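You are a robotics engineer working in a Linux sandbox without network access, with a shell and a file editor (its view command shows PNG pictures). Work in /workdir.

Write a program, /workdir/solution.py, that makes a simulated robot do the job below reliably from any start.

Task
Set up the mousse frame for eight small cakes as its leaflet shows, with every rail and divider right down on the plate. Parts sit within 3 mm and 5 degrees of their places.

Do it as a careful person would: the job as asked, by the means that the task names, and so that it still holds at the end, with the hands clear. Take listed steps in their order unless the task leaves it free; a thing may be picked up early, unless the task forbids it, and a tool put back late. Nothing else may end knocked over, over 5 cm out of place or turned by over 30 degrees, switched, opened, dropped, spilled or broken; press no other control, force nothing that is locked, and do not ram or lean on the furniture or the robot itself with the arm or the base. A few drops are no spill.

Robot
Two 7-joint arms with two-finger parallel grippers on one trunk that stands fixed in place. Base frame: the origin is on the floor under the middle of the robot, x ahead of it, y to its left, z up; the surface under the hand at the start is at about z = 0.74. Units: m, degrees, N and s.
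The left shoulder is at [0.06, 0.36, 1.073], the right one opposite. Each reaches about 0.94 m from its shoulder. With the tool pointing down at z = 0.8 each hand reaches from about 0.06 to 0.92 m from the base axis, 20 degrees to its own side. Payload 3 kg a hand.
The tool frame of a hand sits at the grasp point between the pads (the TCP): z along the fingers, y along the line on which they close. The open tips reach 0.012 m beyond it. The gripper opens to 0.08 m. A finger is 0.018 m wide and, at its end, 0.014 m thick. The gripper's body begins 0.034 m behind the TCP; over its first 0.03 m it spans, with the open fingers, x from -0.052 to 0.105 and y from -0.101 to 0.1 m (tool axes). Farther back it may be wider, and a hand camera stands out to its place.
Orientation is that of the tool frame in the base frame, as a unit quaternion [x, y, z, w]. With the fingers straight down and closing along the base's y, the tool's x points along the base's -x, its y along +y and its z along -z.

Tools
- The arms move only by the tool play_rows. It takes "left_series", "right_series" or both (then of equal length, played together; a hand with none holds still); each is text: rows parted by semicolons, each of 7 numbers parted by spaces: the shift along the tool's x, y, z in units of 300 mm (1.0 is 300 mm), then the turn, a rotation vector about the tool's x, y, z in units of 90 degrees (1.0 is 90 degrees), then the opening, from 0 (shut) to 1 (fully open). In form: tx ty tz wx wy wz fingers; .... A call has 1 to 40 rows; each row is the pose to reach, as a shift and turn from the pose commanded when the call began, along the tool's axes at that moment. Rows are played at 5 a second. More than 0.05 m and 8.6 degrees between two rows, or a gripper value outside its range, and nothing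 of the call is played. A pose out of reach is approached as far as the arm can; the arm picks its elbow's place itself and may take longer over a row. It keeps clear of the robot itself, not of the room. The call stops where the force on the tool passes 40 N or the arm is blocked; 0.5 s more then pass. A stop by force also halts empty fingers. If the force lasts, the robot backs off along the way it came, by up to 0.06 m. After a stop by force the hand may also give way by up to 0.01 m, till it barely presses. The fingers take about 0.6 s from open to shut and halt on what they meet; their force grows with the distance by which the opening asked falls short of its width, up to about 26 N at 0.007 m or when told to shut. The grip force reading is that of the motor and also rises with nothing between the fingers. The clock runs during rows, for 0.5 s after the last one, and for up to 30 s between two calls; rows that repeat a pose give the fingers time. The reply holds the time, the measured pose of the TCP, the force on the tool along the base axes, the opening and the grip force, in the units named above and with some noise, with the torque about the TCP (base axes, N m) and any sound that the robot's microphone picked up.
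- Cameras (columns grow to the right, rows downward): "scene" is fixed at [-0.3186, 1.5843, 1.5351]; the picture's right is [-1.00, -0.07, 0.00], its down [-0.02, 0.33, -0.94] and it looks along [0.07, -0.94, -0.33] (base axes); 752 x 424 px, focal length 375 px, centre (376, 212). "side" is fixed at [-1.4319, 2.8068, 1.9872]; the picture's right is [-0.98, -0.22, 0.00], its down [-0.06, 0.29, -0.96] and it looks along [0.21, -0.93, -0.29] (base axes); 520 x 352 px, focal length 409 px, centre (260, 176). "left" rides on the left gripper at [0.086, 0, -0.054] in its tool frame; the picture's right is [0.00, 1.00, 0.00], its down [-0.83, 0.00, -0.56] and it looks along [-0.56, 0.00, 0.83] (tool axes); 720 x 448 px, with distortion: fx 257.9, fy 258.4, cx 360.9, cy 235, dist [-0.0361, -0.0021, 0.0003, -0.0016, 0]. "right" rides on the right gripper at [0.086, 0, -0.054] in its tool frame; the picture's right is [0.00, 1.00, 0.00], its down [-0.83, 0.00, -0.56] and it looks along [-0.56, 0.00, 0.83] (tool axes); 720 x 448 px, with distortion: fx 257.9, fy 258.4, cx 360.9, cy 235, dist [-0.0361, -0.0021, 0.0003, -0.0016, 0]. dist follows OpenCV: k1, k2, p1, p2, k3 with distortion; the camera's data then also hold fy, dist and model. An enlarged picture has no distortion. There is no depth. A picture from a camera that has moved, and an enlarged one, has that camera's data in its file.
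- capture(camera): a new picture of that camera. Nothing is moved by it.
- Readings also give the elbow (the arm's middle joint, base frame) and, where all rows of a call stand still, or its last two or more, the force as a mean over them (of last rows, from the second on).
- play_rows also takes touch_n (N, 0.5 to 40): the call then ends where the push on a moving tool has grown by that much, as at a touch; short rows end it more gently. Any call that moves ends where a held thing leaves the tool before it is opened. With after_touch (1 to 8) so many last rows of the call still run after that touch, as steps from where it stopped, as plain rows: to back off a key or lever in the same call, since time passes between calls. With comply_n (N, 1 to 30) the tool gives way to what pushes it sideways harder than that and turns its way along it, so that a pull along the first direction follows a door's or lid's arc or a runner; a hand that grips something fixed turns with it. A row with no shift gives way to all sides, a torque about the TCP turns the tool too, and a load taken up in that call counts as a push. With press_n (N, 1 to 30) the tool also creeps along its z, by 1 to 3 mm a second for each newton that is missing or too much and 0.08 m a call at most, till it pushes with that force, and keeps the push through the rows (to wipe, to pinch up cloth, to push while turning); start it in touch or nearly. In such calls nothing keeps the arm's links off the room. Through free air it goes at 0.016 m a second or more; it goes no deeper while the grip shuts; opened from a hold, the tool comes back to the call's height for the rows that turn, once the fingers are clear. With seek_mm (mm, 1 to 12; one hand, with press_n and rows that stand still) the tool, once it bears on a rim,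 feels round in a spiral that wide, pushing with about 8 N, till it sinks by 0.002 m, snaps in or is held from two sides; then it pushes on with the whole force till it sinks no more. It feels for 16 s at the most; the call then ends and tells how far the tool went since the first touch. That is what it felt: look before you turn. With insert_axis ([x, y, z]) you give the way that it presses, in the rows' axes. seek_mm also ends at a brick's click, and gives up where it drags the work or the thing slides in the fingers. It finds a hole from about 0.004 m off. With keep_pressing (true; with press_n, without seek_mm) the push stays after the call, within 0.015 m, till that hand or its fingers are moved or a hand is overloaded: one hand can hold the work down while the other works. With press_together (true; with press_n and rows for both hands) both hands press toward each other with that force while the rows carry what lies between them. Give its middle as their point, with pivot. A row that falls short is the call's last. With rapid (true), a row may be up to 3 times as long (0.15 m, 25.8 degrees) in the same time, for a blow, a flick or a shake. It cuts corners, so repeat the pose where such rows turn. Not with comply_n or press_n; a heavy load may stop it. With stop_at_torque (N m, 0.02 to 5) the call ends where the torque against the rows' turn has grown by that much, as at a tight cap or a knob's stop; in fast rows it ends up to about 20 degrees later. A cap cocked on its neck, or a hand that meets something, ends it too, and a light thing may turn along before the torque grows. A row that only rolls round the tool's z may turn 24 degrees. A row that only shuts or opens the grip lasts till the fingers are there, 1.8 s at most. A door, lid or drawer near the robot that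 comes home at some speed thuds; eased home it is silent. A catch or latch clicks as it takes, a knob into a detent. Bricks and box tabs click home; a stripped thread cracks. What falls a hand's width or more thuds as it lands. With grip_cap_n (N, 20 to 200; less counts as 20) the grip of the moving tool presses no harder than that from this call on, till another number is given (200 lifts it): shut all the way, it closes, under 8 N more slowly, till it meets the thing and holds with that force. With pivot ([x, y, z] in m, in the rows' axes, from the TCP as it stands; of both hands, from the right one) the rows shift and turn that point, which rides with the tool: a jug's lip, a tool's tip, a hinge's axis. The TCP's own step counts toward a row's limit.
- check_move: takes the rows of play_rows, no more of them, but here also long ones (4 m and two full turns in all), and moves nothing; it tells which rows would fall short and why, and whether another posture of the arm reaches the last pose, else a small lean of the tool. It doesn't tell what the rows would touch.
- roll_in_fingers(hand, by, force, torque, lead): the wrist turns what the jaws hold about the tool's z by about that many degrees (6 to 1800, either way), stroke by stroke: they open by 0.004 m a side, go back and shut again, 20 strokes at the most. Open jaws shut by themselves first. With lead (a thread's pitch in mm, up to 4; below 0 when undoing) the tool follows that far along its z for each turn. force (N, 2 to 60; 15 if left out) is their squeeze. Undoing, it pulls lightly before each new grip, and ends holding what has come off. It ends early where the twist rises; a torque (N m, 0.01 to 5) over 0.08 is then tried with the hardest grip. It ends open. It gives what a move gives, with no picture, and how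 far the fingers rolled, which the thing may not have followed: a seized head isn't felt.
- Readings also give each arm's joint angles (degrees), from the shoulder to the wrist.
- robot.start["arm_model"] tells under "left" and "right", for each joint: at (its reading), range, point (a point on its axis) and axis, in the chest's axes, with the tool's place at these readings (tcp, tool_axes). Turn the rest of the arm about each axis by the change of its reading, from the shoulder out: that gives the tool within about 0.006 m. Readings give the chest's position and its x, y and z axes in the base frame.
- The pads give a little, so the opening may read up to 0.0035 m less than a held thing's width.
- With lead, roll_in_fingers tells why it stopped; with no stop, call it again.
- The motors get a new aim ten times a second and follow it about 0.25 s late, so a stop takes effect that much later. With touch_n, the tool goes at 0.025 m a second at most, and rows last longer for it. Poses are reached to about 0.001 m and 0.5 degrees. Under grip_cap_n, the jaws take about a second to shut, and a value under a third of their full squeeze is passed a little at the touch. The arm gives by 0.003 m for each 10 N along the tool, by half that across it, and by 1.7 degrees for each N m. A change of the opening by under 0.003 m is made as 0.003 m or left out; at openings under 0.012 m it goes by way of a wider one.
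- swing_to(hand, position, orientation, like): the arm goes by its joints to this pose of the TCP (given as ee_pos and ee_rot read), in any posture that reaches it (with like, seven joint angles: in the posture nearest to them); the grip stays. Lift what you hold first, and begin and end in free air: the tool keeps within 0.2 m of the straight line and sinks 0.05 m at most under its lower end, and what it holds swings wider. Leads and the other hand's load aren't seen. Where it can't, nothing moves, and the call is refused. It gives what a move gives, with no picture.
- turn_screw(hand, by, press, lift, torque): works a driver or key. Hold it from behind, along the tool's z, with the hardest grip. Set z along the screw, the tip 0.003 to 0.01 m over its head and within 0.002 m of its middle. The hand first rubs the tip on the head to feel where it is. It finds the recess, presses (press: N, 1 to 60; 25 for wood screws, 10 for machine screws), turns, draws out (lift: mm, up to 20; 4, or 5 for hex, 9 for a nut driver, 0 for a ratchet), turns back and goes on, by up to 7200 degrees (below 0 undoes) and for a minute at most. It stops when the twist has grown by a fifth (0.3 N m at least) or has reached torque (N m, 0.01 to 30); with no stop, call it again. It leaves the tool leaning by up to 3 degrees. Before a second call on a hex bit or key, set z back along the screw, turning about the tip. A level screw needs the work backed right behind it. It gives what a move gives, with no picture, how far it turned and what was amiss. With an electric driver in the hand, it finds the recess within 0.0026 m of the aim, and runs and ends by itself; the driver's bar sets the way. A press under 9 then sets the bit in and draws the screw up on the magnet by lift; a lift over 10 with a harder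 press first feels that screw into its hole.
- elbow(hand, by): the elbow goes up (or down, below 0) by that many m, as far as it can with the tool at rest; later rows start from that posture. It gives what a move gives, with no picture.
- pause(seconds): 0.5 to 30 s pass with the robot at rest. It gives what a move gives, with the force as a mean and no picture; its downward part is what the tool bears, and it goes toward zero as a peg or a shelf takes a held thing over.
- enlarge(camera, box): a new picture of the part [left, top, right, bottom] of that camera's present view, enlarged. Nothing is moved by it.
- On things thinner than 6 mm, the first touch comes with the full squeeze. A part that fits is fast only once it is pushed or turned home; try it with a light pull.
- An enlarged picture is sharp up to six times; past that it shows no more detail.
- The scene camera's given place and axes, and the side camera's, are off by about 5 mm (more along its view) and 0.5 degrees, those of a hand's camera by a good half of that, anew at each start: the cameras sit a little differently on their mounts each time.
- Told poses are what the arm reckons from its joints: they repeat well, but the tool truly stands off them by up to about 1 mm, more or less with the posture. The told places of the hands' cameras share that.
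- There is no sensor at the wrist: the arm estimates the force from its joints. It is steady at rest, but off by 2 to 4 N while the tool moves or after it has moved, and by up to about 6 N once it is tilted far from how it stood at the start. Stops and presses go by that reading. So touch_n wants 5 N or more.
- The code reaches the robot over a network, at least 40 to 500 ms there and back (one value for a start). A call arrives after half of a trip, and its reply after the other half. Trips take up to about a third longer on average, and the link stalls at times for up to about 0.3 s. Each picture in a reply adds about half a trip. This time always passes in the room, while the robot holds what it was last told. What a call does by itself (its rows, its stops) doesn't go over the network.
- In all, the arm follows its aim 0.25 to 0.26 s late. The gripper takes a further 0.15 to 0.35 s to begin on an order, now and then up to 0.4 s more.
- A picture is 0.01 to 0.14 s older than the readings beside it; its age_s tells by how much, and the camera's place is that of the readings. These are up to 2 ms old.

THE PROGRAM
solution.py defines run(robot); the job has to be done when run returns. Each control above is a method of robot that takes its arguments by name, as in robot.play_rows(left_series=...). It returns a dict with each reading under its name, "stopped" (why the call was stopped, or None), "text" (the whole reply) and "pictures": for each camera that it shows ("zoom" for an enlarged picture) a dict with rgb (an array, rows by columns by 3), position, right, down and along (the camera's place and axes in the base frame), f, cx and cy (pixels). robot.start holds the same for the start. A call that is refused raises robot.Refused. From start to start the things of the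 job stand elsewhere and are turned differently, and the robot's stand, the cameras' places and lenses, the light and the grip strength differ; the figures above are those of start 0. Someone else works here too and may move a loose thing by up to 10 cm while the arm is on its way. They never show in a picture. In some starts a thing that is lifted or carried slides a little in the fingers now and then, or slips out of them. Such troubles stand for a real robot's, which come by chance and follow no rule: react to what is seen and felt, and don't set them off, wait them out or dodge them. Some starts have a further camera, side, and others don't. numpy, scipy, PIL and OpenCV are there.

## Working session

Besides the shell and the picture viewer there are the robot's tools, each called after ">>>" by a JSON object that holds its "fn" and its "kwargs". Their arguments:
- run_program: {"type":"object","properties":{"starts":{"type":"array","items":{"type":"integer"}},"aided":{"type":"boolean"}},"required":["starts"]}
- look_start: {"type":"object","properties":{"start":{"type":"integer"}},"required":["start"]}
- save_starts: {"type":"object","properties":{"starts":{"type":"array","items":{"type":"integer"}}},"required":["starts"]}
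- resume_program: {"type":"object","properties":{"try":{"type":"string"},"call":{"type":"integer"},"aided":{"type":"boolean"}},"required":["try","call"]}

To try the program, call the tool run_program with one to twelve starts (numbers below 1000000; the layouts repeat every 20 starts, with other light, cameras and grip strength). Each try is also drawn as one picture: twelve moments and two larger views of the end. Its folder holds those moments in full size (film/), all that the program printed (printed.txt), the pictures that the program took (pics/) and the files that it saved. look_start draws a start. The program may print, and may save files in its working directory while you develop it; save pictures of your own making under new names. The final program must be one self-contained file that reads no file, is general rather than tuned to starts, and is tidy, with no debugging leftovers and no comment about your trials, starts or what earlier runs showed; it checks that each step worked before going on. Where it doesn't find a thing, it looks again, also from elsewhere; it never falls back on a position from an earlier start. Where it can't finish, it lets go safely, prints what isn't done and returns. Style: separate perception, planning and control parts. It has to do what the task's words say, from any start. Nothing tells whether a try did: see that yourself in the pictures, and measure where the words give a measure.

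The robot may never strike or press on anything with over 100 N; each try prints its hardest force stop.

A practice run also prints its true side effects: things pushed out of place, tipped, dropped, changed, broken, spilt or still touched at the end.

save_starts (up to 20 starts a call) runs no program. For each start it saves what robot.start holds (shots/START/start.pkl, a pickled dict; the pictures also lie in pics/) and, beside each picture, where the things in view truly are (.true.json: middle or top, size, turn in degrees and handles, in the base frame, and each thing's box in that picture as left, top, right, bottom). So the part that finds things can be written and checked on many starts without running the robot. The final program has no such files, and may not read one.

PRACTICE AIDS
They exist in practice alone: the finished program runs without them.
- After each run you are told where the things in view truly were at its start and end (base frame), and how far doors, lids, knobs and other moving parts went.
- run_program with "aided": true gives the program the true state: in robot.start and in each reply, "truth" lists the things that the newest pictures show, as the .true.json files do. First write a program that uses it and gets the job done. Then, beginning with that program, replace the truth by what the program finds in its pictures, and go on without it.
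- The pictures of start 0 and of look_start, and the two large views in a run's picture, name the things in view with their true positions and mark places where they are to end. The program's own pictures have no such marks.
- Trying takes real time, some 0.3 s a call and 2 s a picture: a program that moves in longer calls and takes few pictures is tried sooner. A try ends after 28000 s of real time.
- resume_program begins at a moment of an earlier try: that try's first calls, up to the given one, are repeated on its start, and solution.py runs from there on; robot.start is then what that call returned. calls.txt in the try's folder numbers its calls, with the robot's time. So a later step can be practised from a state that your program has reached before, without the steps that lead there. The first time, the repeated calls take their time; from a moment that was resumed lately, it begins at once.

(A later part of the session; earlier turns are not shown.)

View /workdir/dev/b.png

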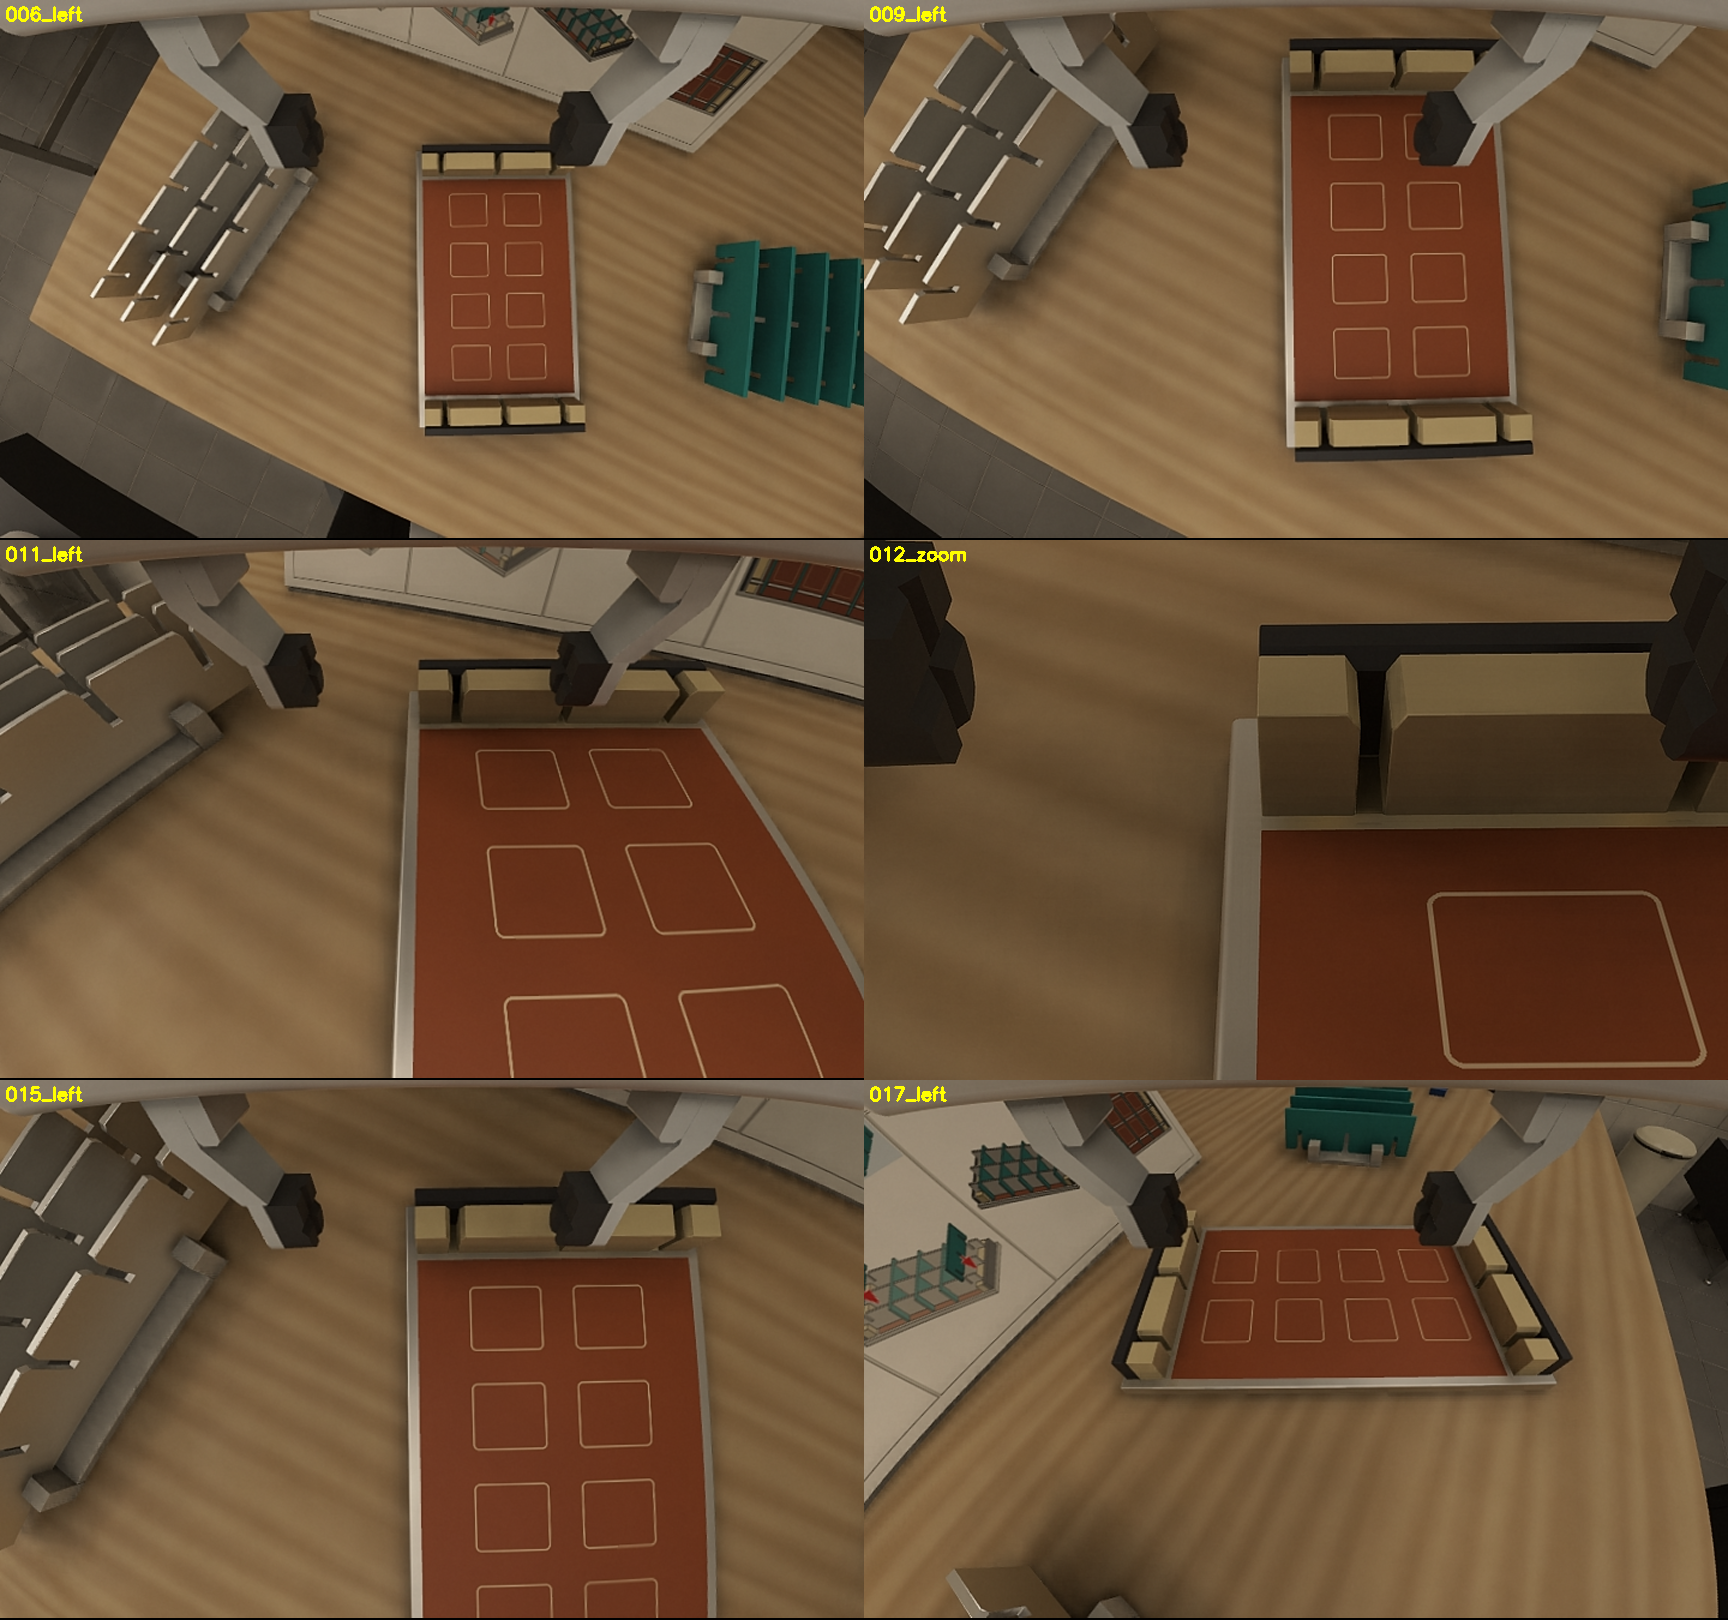

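View /workdir/dev/c.png

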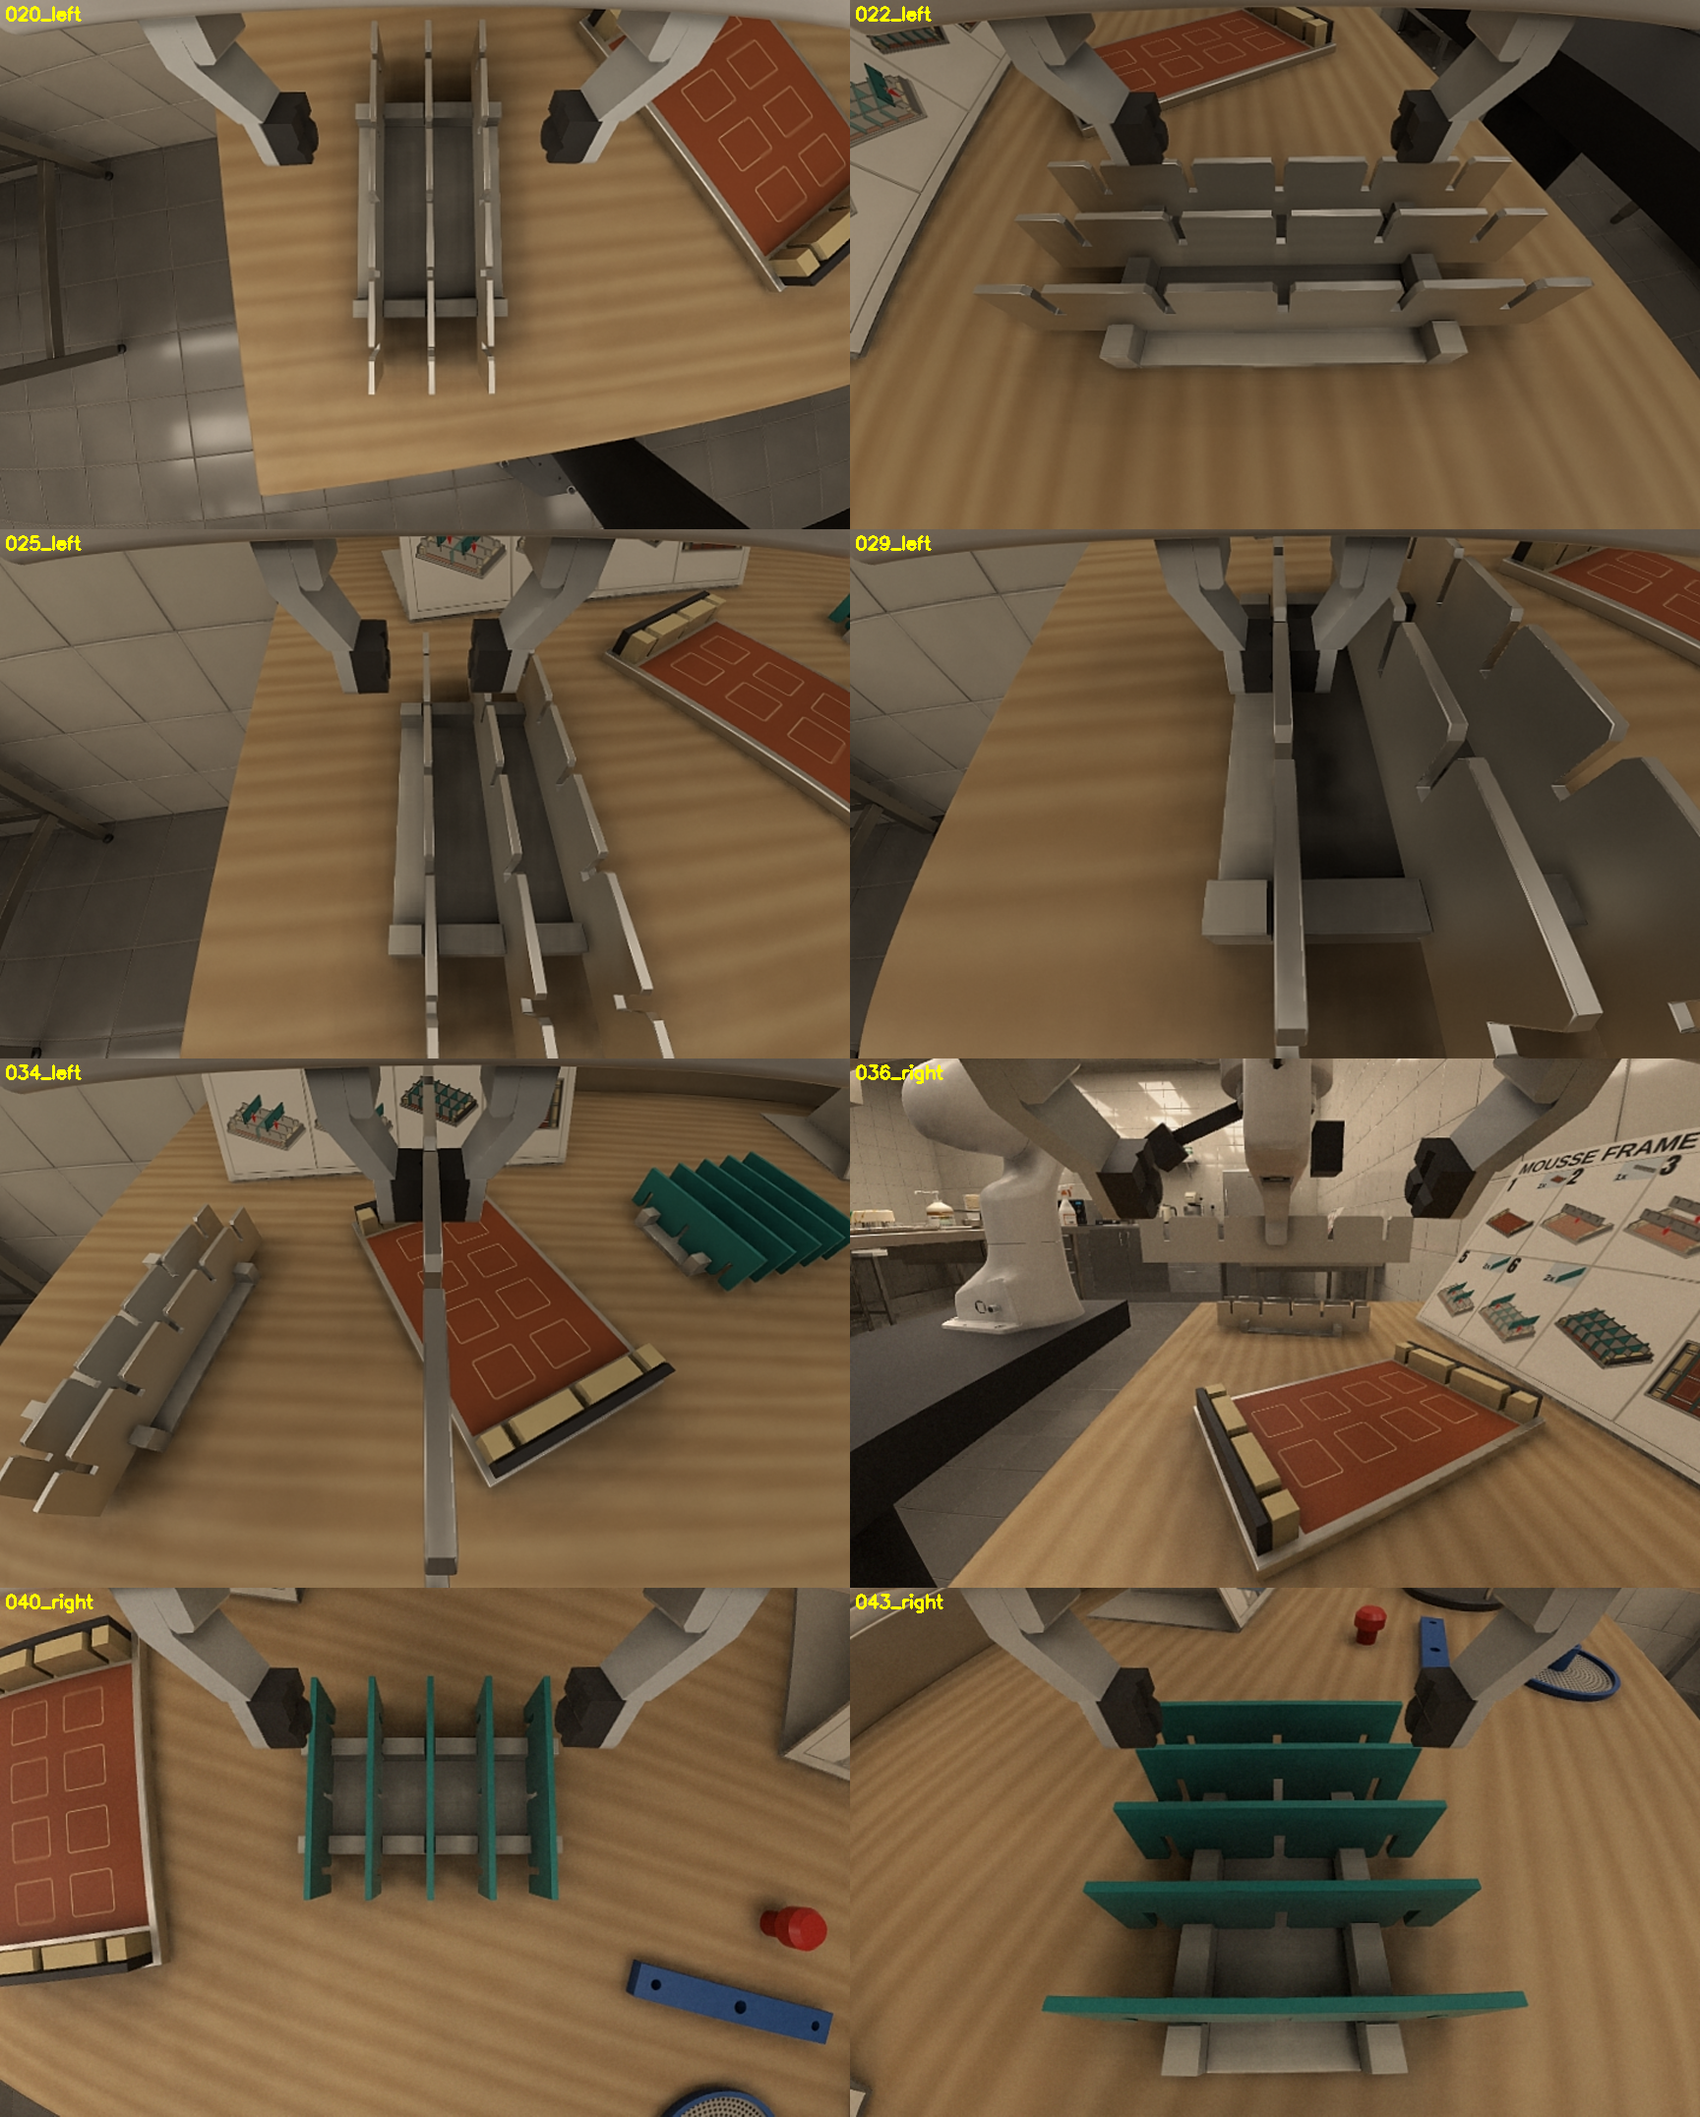

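```bash
cd /workdir && head -3 runs/002_start0/printed.txt | cut -c1-100; grep -m2 dict_keys runs/002_start0/printed.txt | cut -c380-; cat > dev/geo.py <<'EOF'
import numpy as np, cv2, json
from scipy.spatial.transform import Rotation as Rot
from scipy.optimize import least_squares
from scipy.ndimage import map_coordinates, gaussian_filter

def loadpic(path):
    d=json.load(open(path[:-4]+'.json'))
    d={k:(np.array(v) if isinstance(v,list) else v) for k,v in d.items()}
    d['rgb']=cv2.imread(path)[:,:,::-1].copy()
    return d
class View:
    def __init__(s,d):
        s.rgb=d['rgb']; s.p0=np.array(d['position'],float)
        M=np.stack([d['right'],d['down'],d['along']],1); u,_,vt=np.linalg.svd(M); s.R0=u@vt
        s.f=np.array([d['f'],d.get('fy',d['f'])]); s.c=np.array([d['cx'],d['cy']]); s.k=np.array(d.get('dist',np.zeros(5)),float)
        s.set(np.zeros(6))
    def set(s,m):
        s.p=s.p0+s.R0@m[:3]; s.R=s.R0@Rot.from_rotvec(m[3:]).as_matrix()
    def proj(s,P):
        q=(np.asarray(P)-s.p)@s.R; x=q[...,0]/q[...,2]; y=q[...,1]/q[...,2]; r2=x*x+y*y
        k1,k2,p1,p2,k3=s.k; g=1+k1*r2+k2*r2*r2
        return np.stack([x*g+2*p1*x*y+p2*(r2+2*x*x), y*g+p1*(r2+2*y*y)+2*p2*x*y],-1)*s.f+s.c
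def pose(x,y,z,yaw):
    T=np.eye(4); T[:3,:3]=Rot.from_euler('z',yaw).as_matrix(); T[:3,3]=x,y,z; return T
def tr(T,P): return np.asarray(P)@T[:3,:3].T+T[:3,3]
def rect(v,T,xr,yr,res):
    xs=np.arange(xr[0],xr[1],res); ys=np.arange(yr[1],yr[0],-res)
    X,Y=np.meshgrid(xs,ys); uv=v.proj(tr(T,np.stack([X,Y,0*X],-1))).astype(np.float32)
    return cv2.remap(v.rgb,uv[...,0],uv[...,1],cv2.INTER_CUBIC)
def grid(im,xr,yr,res,step=0.01):
    im=im.copy()
    for x in np.arange(np.ceil(xr[0]/step)*step,xr[1],step):
        u=int(round((x-xr[0])/res)); im[::4,min(u,im.shape[1]-1)]=(0,255,255); cv2.putText(im,'%d'%round(x*1000),(u+1,10),0,0.35,(255,255,255),1)
    for y in np.arange(np.ceil(yr[0]/step)*step,yr[1],step):
        u=int(round((yr[1]-y)/res)); im[min(u,im.shape[0]-1),::4]=(0,255,255); cv2.putText(im,'%d'%round(y*1000),(0,u-1),0,0.35,(255,255,255),1)
    return im
EOF
cat > dev/m1.py <<'EOF'
import sys; sys.path.insert(0,'dev')
from geo import *
P='runs/003_start0/pics/'
vs=[View(loadpic(P+n+'.png')) for n in ['006_left','009_left','011_left','012_zoom','015_left','017_left','022_left','025_left']]
def squares(side,px,py):
    pts=[];nrm=[]
    for i in (-1.5,-.5,.5,1.5):
        for j in (-.5,.5):
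            for t in np.linspace(-.35,.35,8):
                for sg in (-1,1):
                    pts.append([i*px+sg*side/2,j*py+t*side,0]); nrm.append([1,0,0])
                    pts.append([i*px+t*side,j*py+sg*side/2,0]); nrm.append([0,1,0])
    return np.array(pts),np.array(nrm,float)
x=np.r_[0.575,0.051,0.748,np.radians(25),np.zeros(6),0.036,0.05,0.05,0,0]
for it,rng in enumerate([.006,.005,.004,.003,.002,.002,.002]):
    obs=[]
    for vi,v in enumerate(vs):
        v.set(x[4:10]); T=pose(*x[:4]); pts,nrm=squares(*x[10:13])
        off=np.linspace(-rng,rng,61)
        uv=v.proj(tr(T,pts[:,None]+nrm[:,None]*off[None,:,None]))
        g=gaussian_filter(v.rgb[...,1].astype(float),0.7); r=gaussian_filter(v.rgb[...,0].astype(float),0.7)
        pr=map_coordinates(g,[uv[...,1],uv[...,0]],order=3,cval=0); rr=map_coordinates(r,[uv[...,1],uv[...,0]],order=1,cval=0)
        k=pr.argmax(1); ok=(k>2)&(k<58)&(pr.max(1)-np.maximum(pr[:,0],pr[:,-1])>10)&(rr[:,0]>1.7*pr[:,0])&(rr[:,-1]>1.7*pr[:,-1])&(pr.min(1)>0)
        w=np.clip(pr-(pr.max(1)+pr.min(1))[:,None]/2,0,None); c=(w*off).sum(1)/(w.sum(1)+1e-9)
        q=v.proj(tr(T,pts+nrm*c[:,None])); tg=v.proj(tr(T,pts+nrm*c[:,None]+np.cross(nrm,[0,0,1])*.001))-q; tg/=np.linalg.norm(tg,axis=1)[:,None]
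        obs.append((ok,q,np.stack([-tg[:,1],tg[:,0]],1)))
    def res(x,split=False):
        out=[]; T=pose(*x[:4]); pts,nrm=squares(*x[10:13])
        for v,(ok,q,n) in zip(vs,obs):
            v.set(x[4:10]); out.append((((v.proj(tr(T,pts))-q)*n).sum(1)*258/v.f[0])[ok])
        return out if split else np.concatenate(out+[x[4:7]/0.003,x[7:10]/0.005,x[13:]])
    x=least_squares(res,x,loss='soft_l1',f_scale=0.5,x_scale=0.001).x
    print(np.round(x[:3],4),np.degrees(x[3]).round(2),(x[4:7]*1000).round(2),np.degrees(x[7:10]).round(2),(x[10:13]*1000).round(2),[(len(r),r.std().round(2)) for r in res(x,True)])
np.save('dev/cal0.npy',x)
EOF
python3 dev/m1.py
```

```text
[{'name': 'mousse frame plate', 'centre': [0.575, 0.051, 0.754], 'size': [0.264, 0.152, 0.029], 'yaw
time_s: 1.6
left_ee_pos: [0.6605, 0.1293, 1.0003]
of", 'chest position', 'chest axes', 'truth', 'pictures']) dict_keys([])
[0.5754 0.0506 0.7486] 25.41 [ 0.87  0.01 -1.55] [-0.03  0.34  0.23] [34.15 48.74 51.67] [(208, np.float64(0.85)), (202, np.float64(1.22)), (163, np.float64(2.27)), (22, np.float64(1.42)), (199, np.float64(1.7)), (205, np.float64(1.06)), (80, np.float64(0.74)), (104, np.float64(1.21))]
[0.5751 0.0513 0.7492] 25.41 [ 1.19 -0.07 -2.25] [-0.09  0.37  0.28] [32.85 48.04 51.56] [(256, np.float64(0.92)), (236, np.float64(1.35)), (166, np.float64(2.2)), (23, np.float64(1.75)), (222, np.float64(1.67)), (250, np.float64(0.99)), (145, np.float64(0.5)), (176, np.float64(0.8))]
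[0.575  0.0514 0.7491] 25.44 [ 1.38 -0.28 -2.07] [-0.14  0.34  0.3 ] [32.79 48.   51.54] [(256, np.float64(0.94)), (236, np.float64(1.33)), (166, np.float64(2.14)), (24, np.float64(1.8)), (224, np.float64(1.69)), (247, np.float64(0.99)), (117, np.float64(0.48)), (175, np.float64(0.82))]
[0.575  0.0521 0.7496] 25.37 [ 1.75 -0.11 -1.92] [-0.15  0.33  0.37] [32.27 47.74 51.35] [(255, np.float64(0.98)), (236, np.float64(1.38)), (168, np.float64(2.29)), (24, np.float64(2.07)), (224, np.float64(1.76)), (220, np.float64(0.9)), (77, np.float64(0.42)), (118, np.float64(0.73))]
[0.5744 0.053  0.7503] 25.31 [ 1.18  0.17 -2.96] [-0.09  0.45  0.44] [31.26 47.62 51.61] [(104, np.float64(0.14)), (177, np.float64(0.21)), (141, np.float64(2.89)), (16, np.float64(0.08)), (152, np.float64(1.04)), (192, np.float64(0.19)), (23, np.float64(0.12)), (77, np.float64(0.2))]
[0.5744 0.0532 0.7505] 25.3 [ 1.4   0.69 -3.42] [0.03 0.41 0.38] [31.16 47.69 51.59] [(177, np.float64(0.2)), (181, np.float64(0.21)), (127, np.float64(0.46)), (24, np.float64(0.04)), (168, np.float64(0.15)), (192, np.float64(0.17)), (60, np.float64(0.08)), (89, np.float64(0.21))]
[0.5744 0.0532 0.7506] 25.36 [ 1.74  0.78 -3.49] [0.07 0.32 0.3 ] [31.17 47.73 51.66] [(191, np.float64(0.19)), (181, np.float64(0.21)), (127, np.float64(0.69)), (24, np.float64(0.02)), (168, np.float64(0.11)), (192, np.float64(0.14)), (30, np.float64(0.07)), (85, np.float64(0.1))]
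```

```bash
cd /workdir && sed -i 's/def squares(side,px,py):/def squares(side,px,py,sy):/; s/pts.append(\[i\*px+sg\*side\/2,j\*py+t\*side,0\])/pts.append([i*px+sg*side\/2,j*py+t*sy,0])/; s/pts.append(\[i\*px+t\*side,j\*py+sg\*side\/2,0\])/pts.append([i*px+t*side,j*py+sg*sy\/2,0])/; s/x\[10:13\]/x[10:14]/g; s/x\[13:\]/x[14:]/; s/0.036,0.05,0.05,0,0\]/0.031,0.048,0.052,0.034,0]/' dev/m1.py && sed -i 's/r.std().round(2)/float(r.std().round(2))/' dev/m1.py && python3 dev/m1.py
```

```text
[0.5753 0.0513 0.7503] 25.37 [ 1.76  0.53 -3.46] [-0.    0.3   0.27] [31.19 47.78 51.72 35.14] [(256, 0.17), (236, 0.27), (164, 0.13), (24, 0.1), (222, 0.18), (250, 0.17), (103, 0.16), (108, 0.26)]
[0.5753 0.0512 0.7502] 25.36 [ 1.71  0.41 -3.51] [-0.02  0.31  0.28] [31.22 47.82 51.75 35.16] [(256, 0.17), (235, 0.29), (166, 0.14), (22, 0.12), (225, 0.2), (250, 0.16), (172, 0.12), (180, 0.1)]
[0.5753 0.0513 0.7502] 25.36 [ 1.74  0.48 -3.55] [-0.01  0.3   0.27] [31.21 47.82 51.75 35.17] [(256, 0.17), (235, 0.29), (168, 0.33), (24, 0.13), (225, 0.2), (250, 0.16), (155, 0.12), (181, 0.1)]
[0.5753 0.0513 0.7504] 25.39 [ 1.84  0.65 -3.57] [0.03 0.28 0.26] [31.21 47.81 51.75 35.16] [(256, 0.17), (235, 0.26), (168, 0.16), (24, 0.1), (225, 0.17), (247, 0.16), (91, 0.09), (174, 0.11)]
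[0.5753 0.0515 0.7507] 25.46 [ 2.12  0.95 -3.65] [0.12 0.24 0.19] [31.19 47.77 51.73 35.15] [(256, 0.18), (236, 0.21), (171, 0.49), (32, 0.03), (225, 0.1), (246, 0.16), (9, 0.02), (126, 0.09)]
[0.5753 0.0515 0.7508] 25.49 [ 2.2   1.05 -3.72] [0.14 0.23 0.17] [31.18 47.76 51.74 35.15] [(256, 0.19), (236, 0.19), (171, 0.59), (32, 0.03), (225, 0.09), (245, 0.17), (0, nan), (122, 0.1)]
[0.5753 0.0515 0.7508] 25.48 [ 2.17  1.   -3.67] [0.13 0.23 0.18] [31.19 47.76 51.73 35.15] [(256, 0.18), (236, 0.2), (172, 0.61), (32, 0.02), (225, 0.09), (245, 0.16), (0, nan), (123, 0.1)]
numpy/_core/_methods.py:222: RuntimeWarning: Degrees of freedom <= 0 for slice
  ret = _var(a, axis=axis, dtype=dtype, out=out, ddof=ddof,
numpy/_core/_methods.py:180: RuntimeWarning: invalid value encountered in divide
  arrmean = um.true_divide(arrmean, div, out=arrmean,
numpy/_core/_methods.py:214: RuntimeWarning: invalid value encountered in scalar divide
  ret = ret.dtype.type(ret / rcount)
```

```bash
cd /workdir && cat > dev/m2.py <<'EOF'
import sys; sys.path.insert(0,'dev')
from geo import *
exec(open('dev/m1.py').read().split("x=np.r_")[0].split("from geo import *")[1])
x0=np.load('dev/cal0.npy'); T=pose(0.5753,0.0513,0.750,np.radians(25.37))
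pts,nrm=squares(.03135,.048,.052,.03535)
def fitview(v,m):
    for rng in [.004,.003,.003,.0025]:
        v.set(m); off=np.linspace(-rng,rng,61)
        uv=v.proj(tr(T,pts[:,None]+nrm[:,None]*off[None,:,None]))
        g=gaussian_filter(v.rgb[...,1].astype(float),0.7); r=gaussian_filter(v.rgb[...,0].astype(float),0.7)
        pr=map_coordinates(g,[uv[...,1],uv[...,0]],order=3,cval=0); rr=map_coordinates(r,[uv[...,1],uv[...,0]],order=1,cval=0)
        k=pr.argmax(1); ok=(k>2)&(k<58)&(pr.max(1)-np.maximum(pr[:,0],pr[:,-1])>10)&(rr[:,0]>1.7*pr[:,0])&(rr[:,-1]>1.7*pr[:,-1])&(pr.min(1)>0)
        w=np.clip(pr-(pr.max(1)+pr.min(1))[:,None]/2,0,None); c=(w*off).sum(1)/(w.sum(1)+1e-9)
        q=v.proj(tr(T,pts+nrm*c[:,None])); tg=v.proj(tr(T,pts+nrm*c[:,None]+np.cross(nrm,[0,0,1])*.001))-q; tg/=np.linalg.norm(tg,axis=1)[:,None]
        n=np.stack([-tg[:,1],tg[:,0]],1)
        def res(m):
            v.set(m); return np.r_[(((v.proj(tr(T,pts))-q)*n).sum(1)*258/v.f[0])[ok]/0.2,(m-x0[4:10])/[.001,.001,.001,.003,.003,.003]]
        s=least_squares(res,m,loss='soft_l1',x_scale=0.001); m=s.x
    v.set(m); print((m[:3]*1000).round(2),np.degrees(m[3:]).round(2),s.fun[:-6].std()*.2); return m
ms=[fitview(v,x0[4:10].copy()) for v in vs]
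vs[3].set(ms[2])
def Tz(z): return T@pose(0,0,z,0)
ims=[]
xr=(0.09,0.145);yr=(-0.08,0.08);res=.00015
for vi,z in [(1,0),(1,.016),(1,.019),(4,.016),(4,.019)]:
    ims.append(grid(rect(vs[vi],Tz(z),xr,yr,res),xr,yr,res))
cv2.imwrite('dev/a.png',np.hstack(ims)[...,::-1])
# vertical plane through block faces
ims=[]
for xx in (0.104,0.106,0.108):
    Tv=np.eye(4); Tv[:3,:3]=np.array([[0,0,-1],[-1,0,0],[0,1,0]]); Tv[0,3]=xx
    xr=(-0.08,0.02);yr=(-0.008,0.03);res=.0001
    ims.append(grid(rect(vs[3],T@Tv,xr,yr,res),xr,yr,res,0.004))
cv2.imwrite('dev/b.png',np.clip(np.vstack(ims)[...,::-1]*1.7,0,255))
EOF
python3 dev/m2.py
```

```text
[ 2.35  1.25 -4.06] [0.16 0.17 0.26] 0.15815687889541272
[ 2.81  0.46 -3.59] [0.04 0.12 0.26] 0.10107327758003895
[ 2.12  0.82 -3.69] [0.1  0.27 0.29] 0.14386241995031643
[ 2.27  0.9  -3.42] [0.13 0.23 0.22] 0.013085599548288371
[ 2.4   0.97 -3.79] [0.01 0.17 0.26] 0.05151651750837849
[ 2.21 -0.34 -3.98] [-0.11  0.25  0.29] 0.14011114240422556
[ 2.16  0.61 -3.6 ] [0.01 0.19 0.31] 0.05456926878188421
[ 2.68 -0.27 -3.8 ] [-0.03  0.27  0.17] 0.05260963906115915[ WARN:0@0.967] global loadsave.cpp:1063 imwrite_ Unsupported depth image for selected encoder is fallbacked to CV_8U.
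```

View /workdir/dev/a.png

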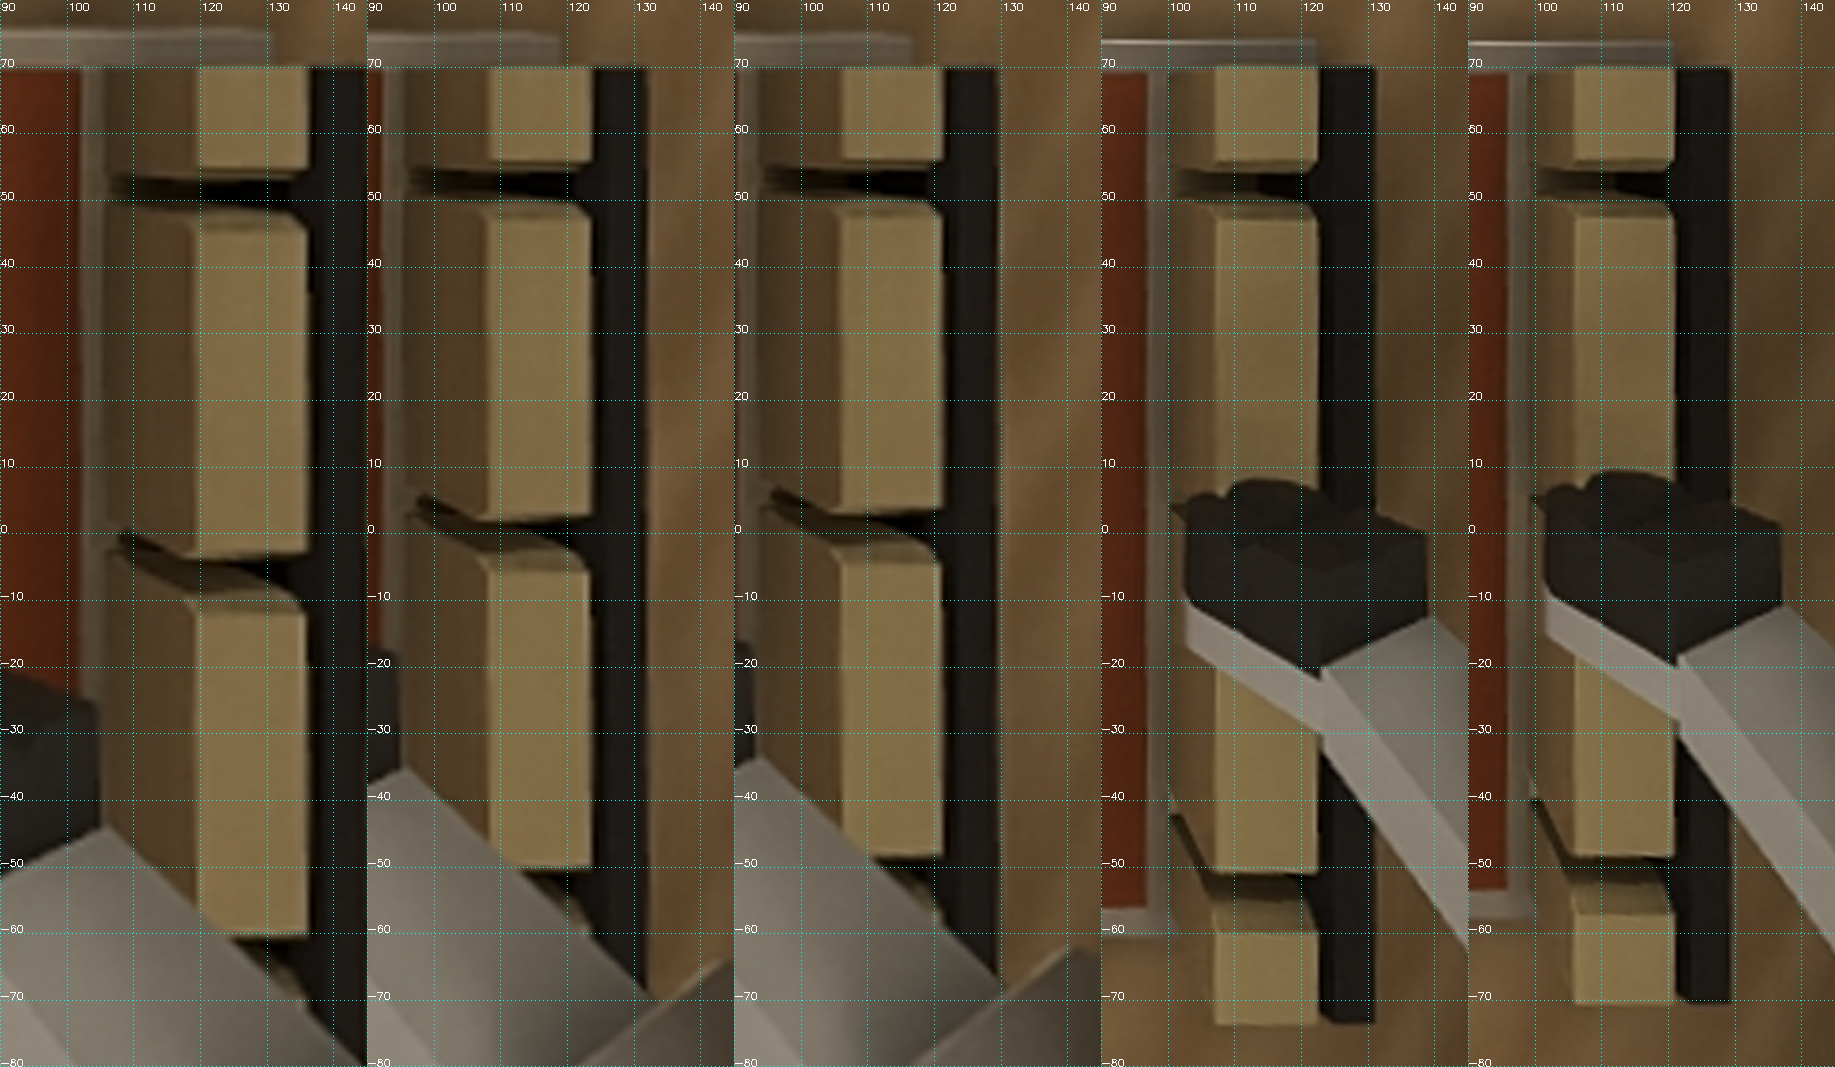

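View /workdir/dev/b.png

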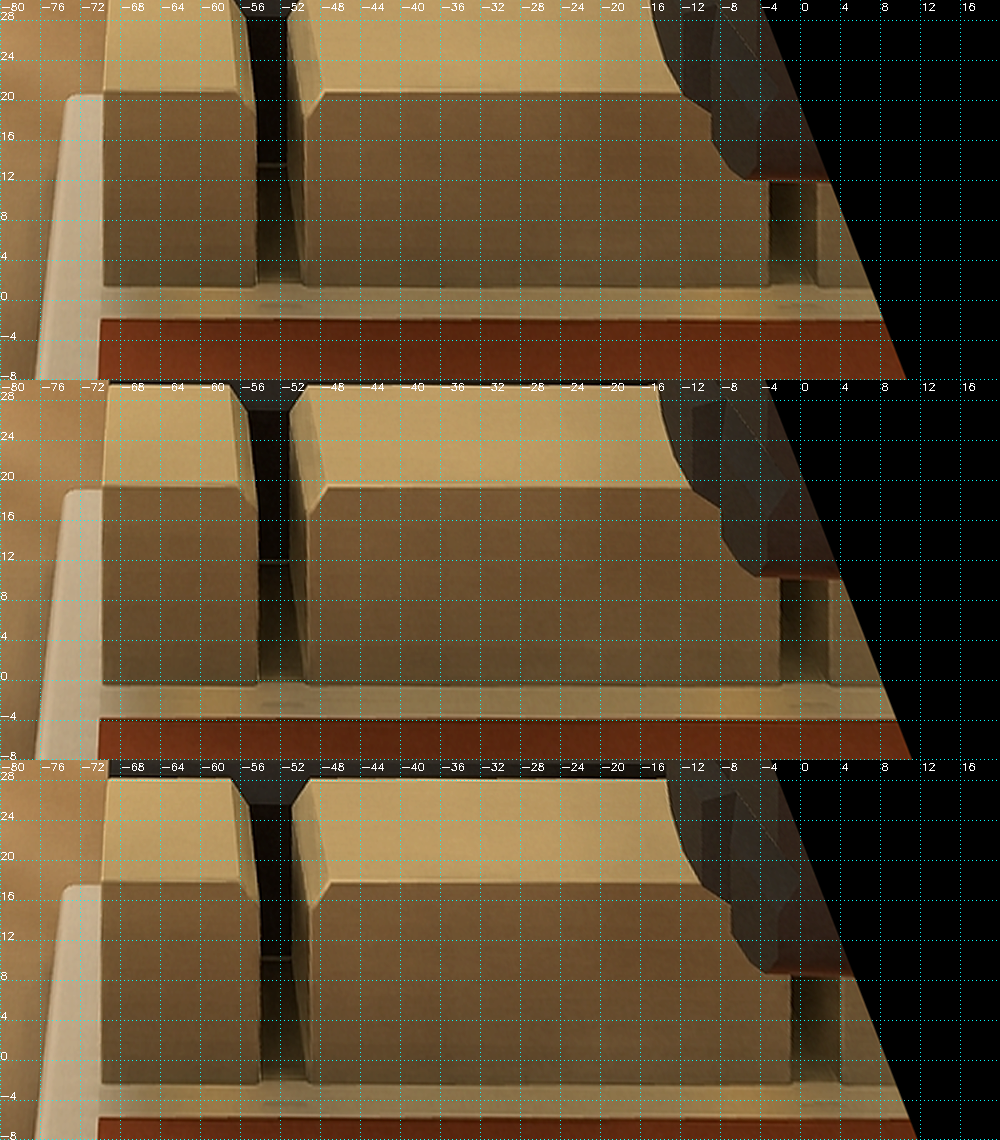

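```bash
cd /workdir && cat > dev/m3.py <<'EOF'
import sys; sys.path.insert(0,'dev')
from geo import *
P='runs/003_start0/pics/'
m=np.r_[.0023,.0007,-.0038,np.radians([.03,.2,.27])]
V=np.eye(4); V[:3,:3]=np.array([[1,0,0],[0,0,-1],[0,1,0]])
v=View(loadpic(P+'022_left.png')); v.set(m)
T=pose(.5292,.3186,.746,np.radians(-9))
xr=(-.13,.13);yr=(-.01,.05);res=.00015
ims=[grid(rect(v,T@pose(0,yy,0,0)@V,xr,yr,res),xr,yr,res) for yy in (.038,.002)]
v=View(loadpic(P+'043_right.png')); 
T=pose(.658,-.2252,.746,np.radians(16))
ims+=[grid(rect(v,T@pose(0,yy,0,0)@V,xr,yr,res),xr,yr,res) for yy in (.002,)]
v=View(loadpic(P+'036_right.png')); 
T=pose(.4995,.0999,.872,0)
yr2=(-.01,.11)
ims+=[grid(rect(v,T@pose(0,-.002,0,0)@V,xr,yr2,res),xr,yr2,res)]
cv2.imwrite('dev/a.png',np.clip(np.vstack(ims)[...,::-1]*1.4,0,255).astype(np.uint8))
EOF
python3 dev/m3.py
```

```text
(no output)
```

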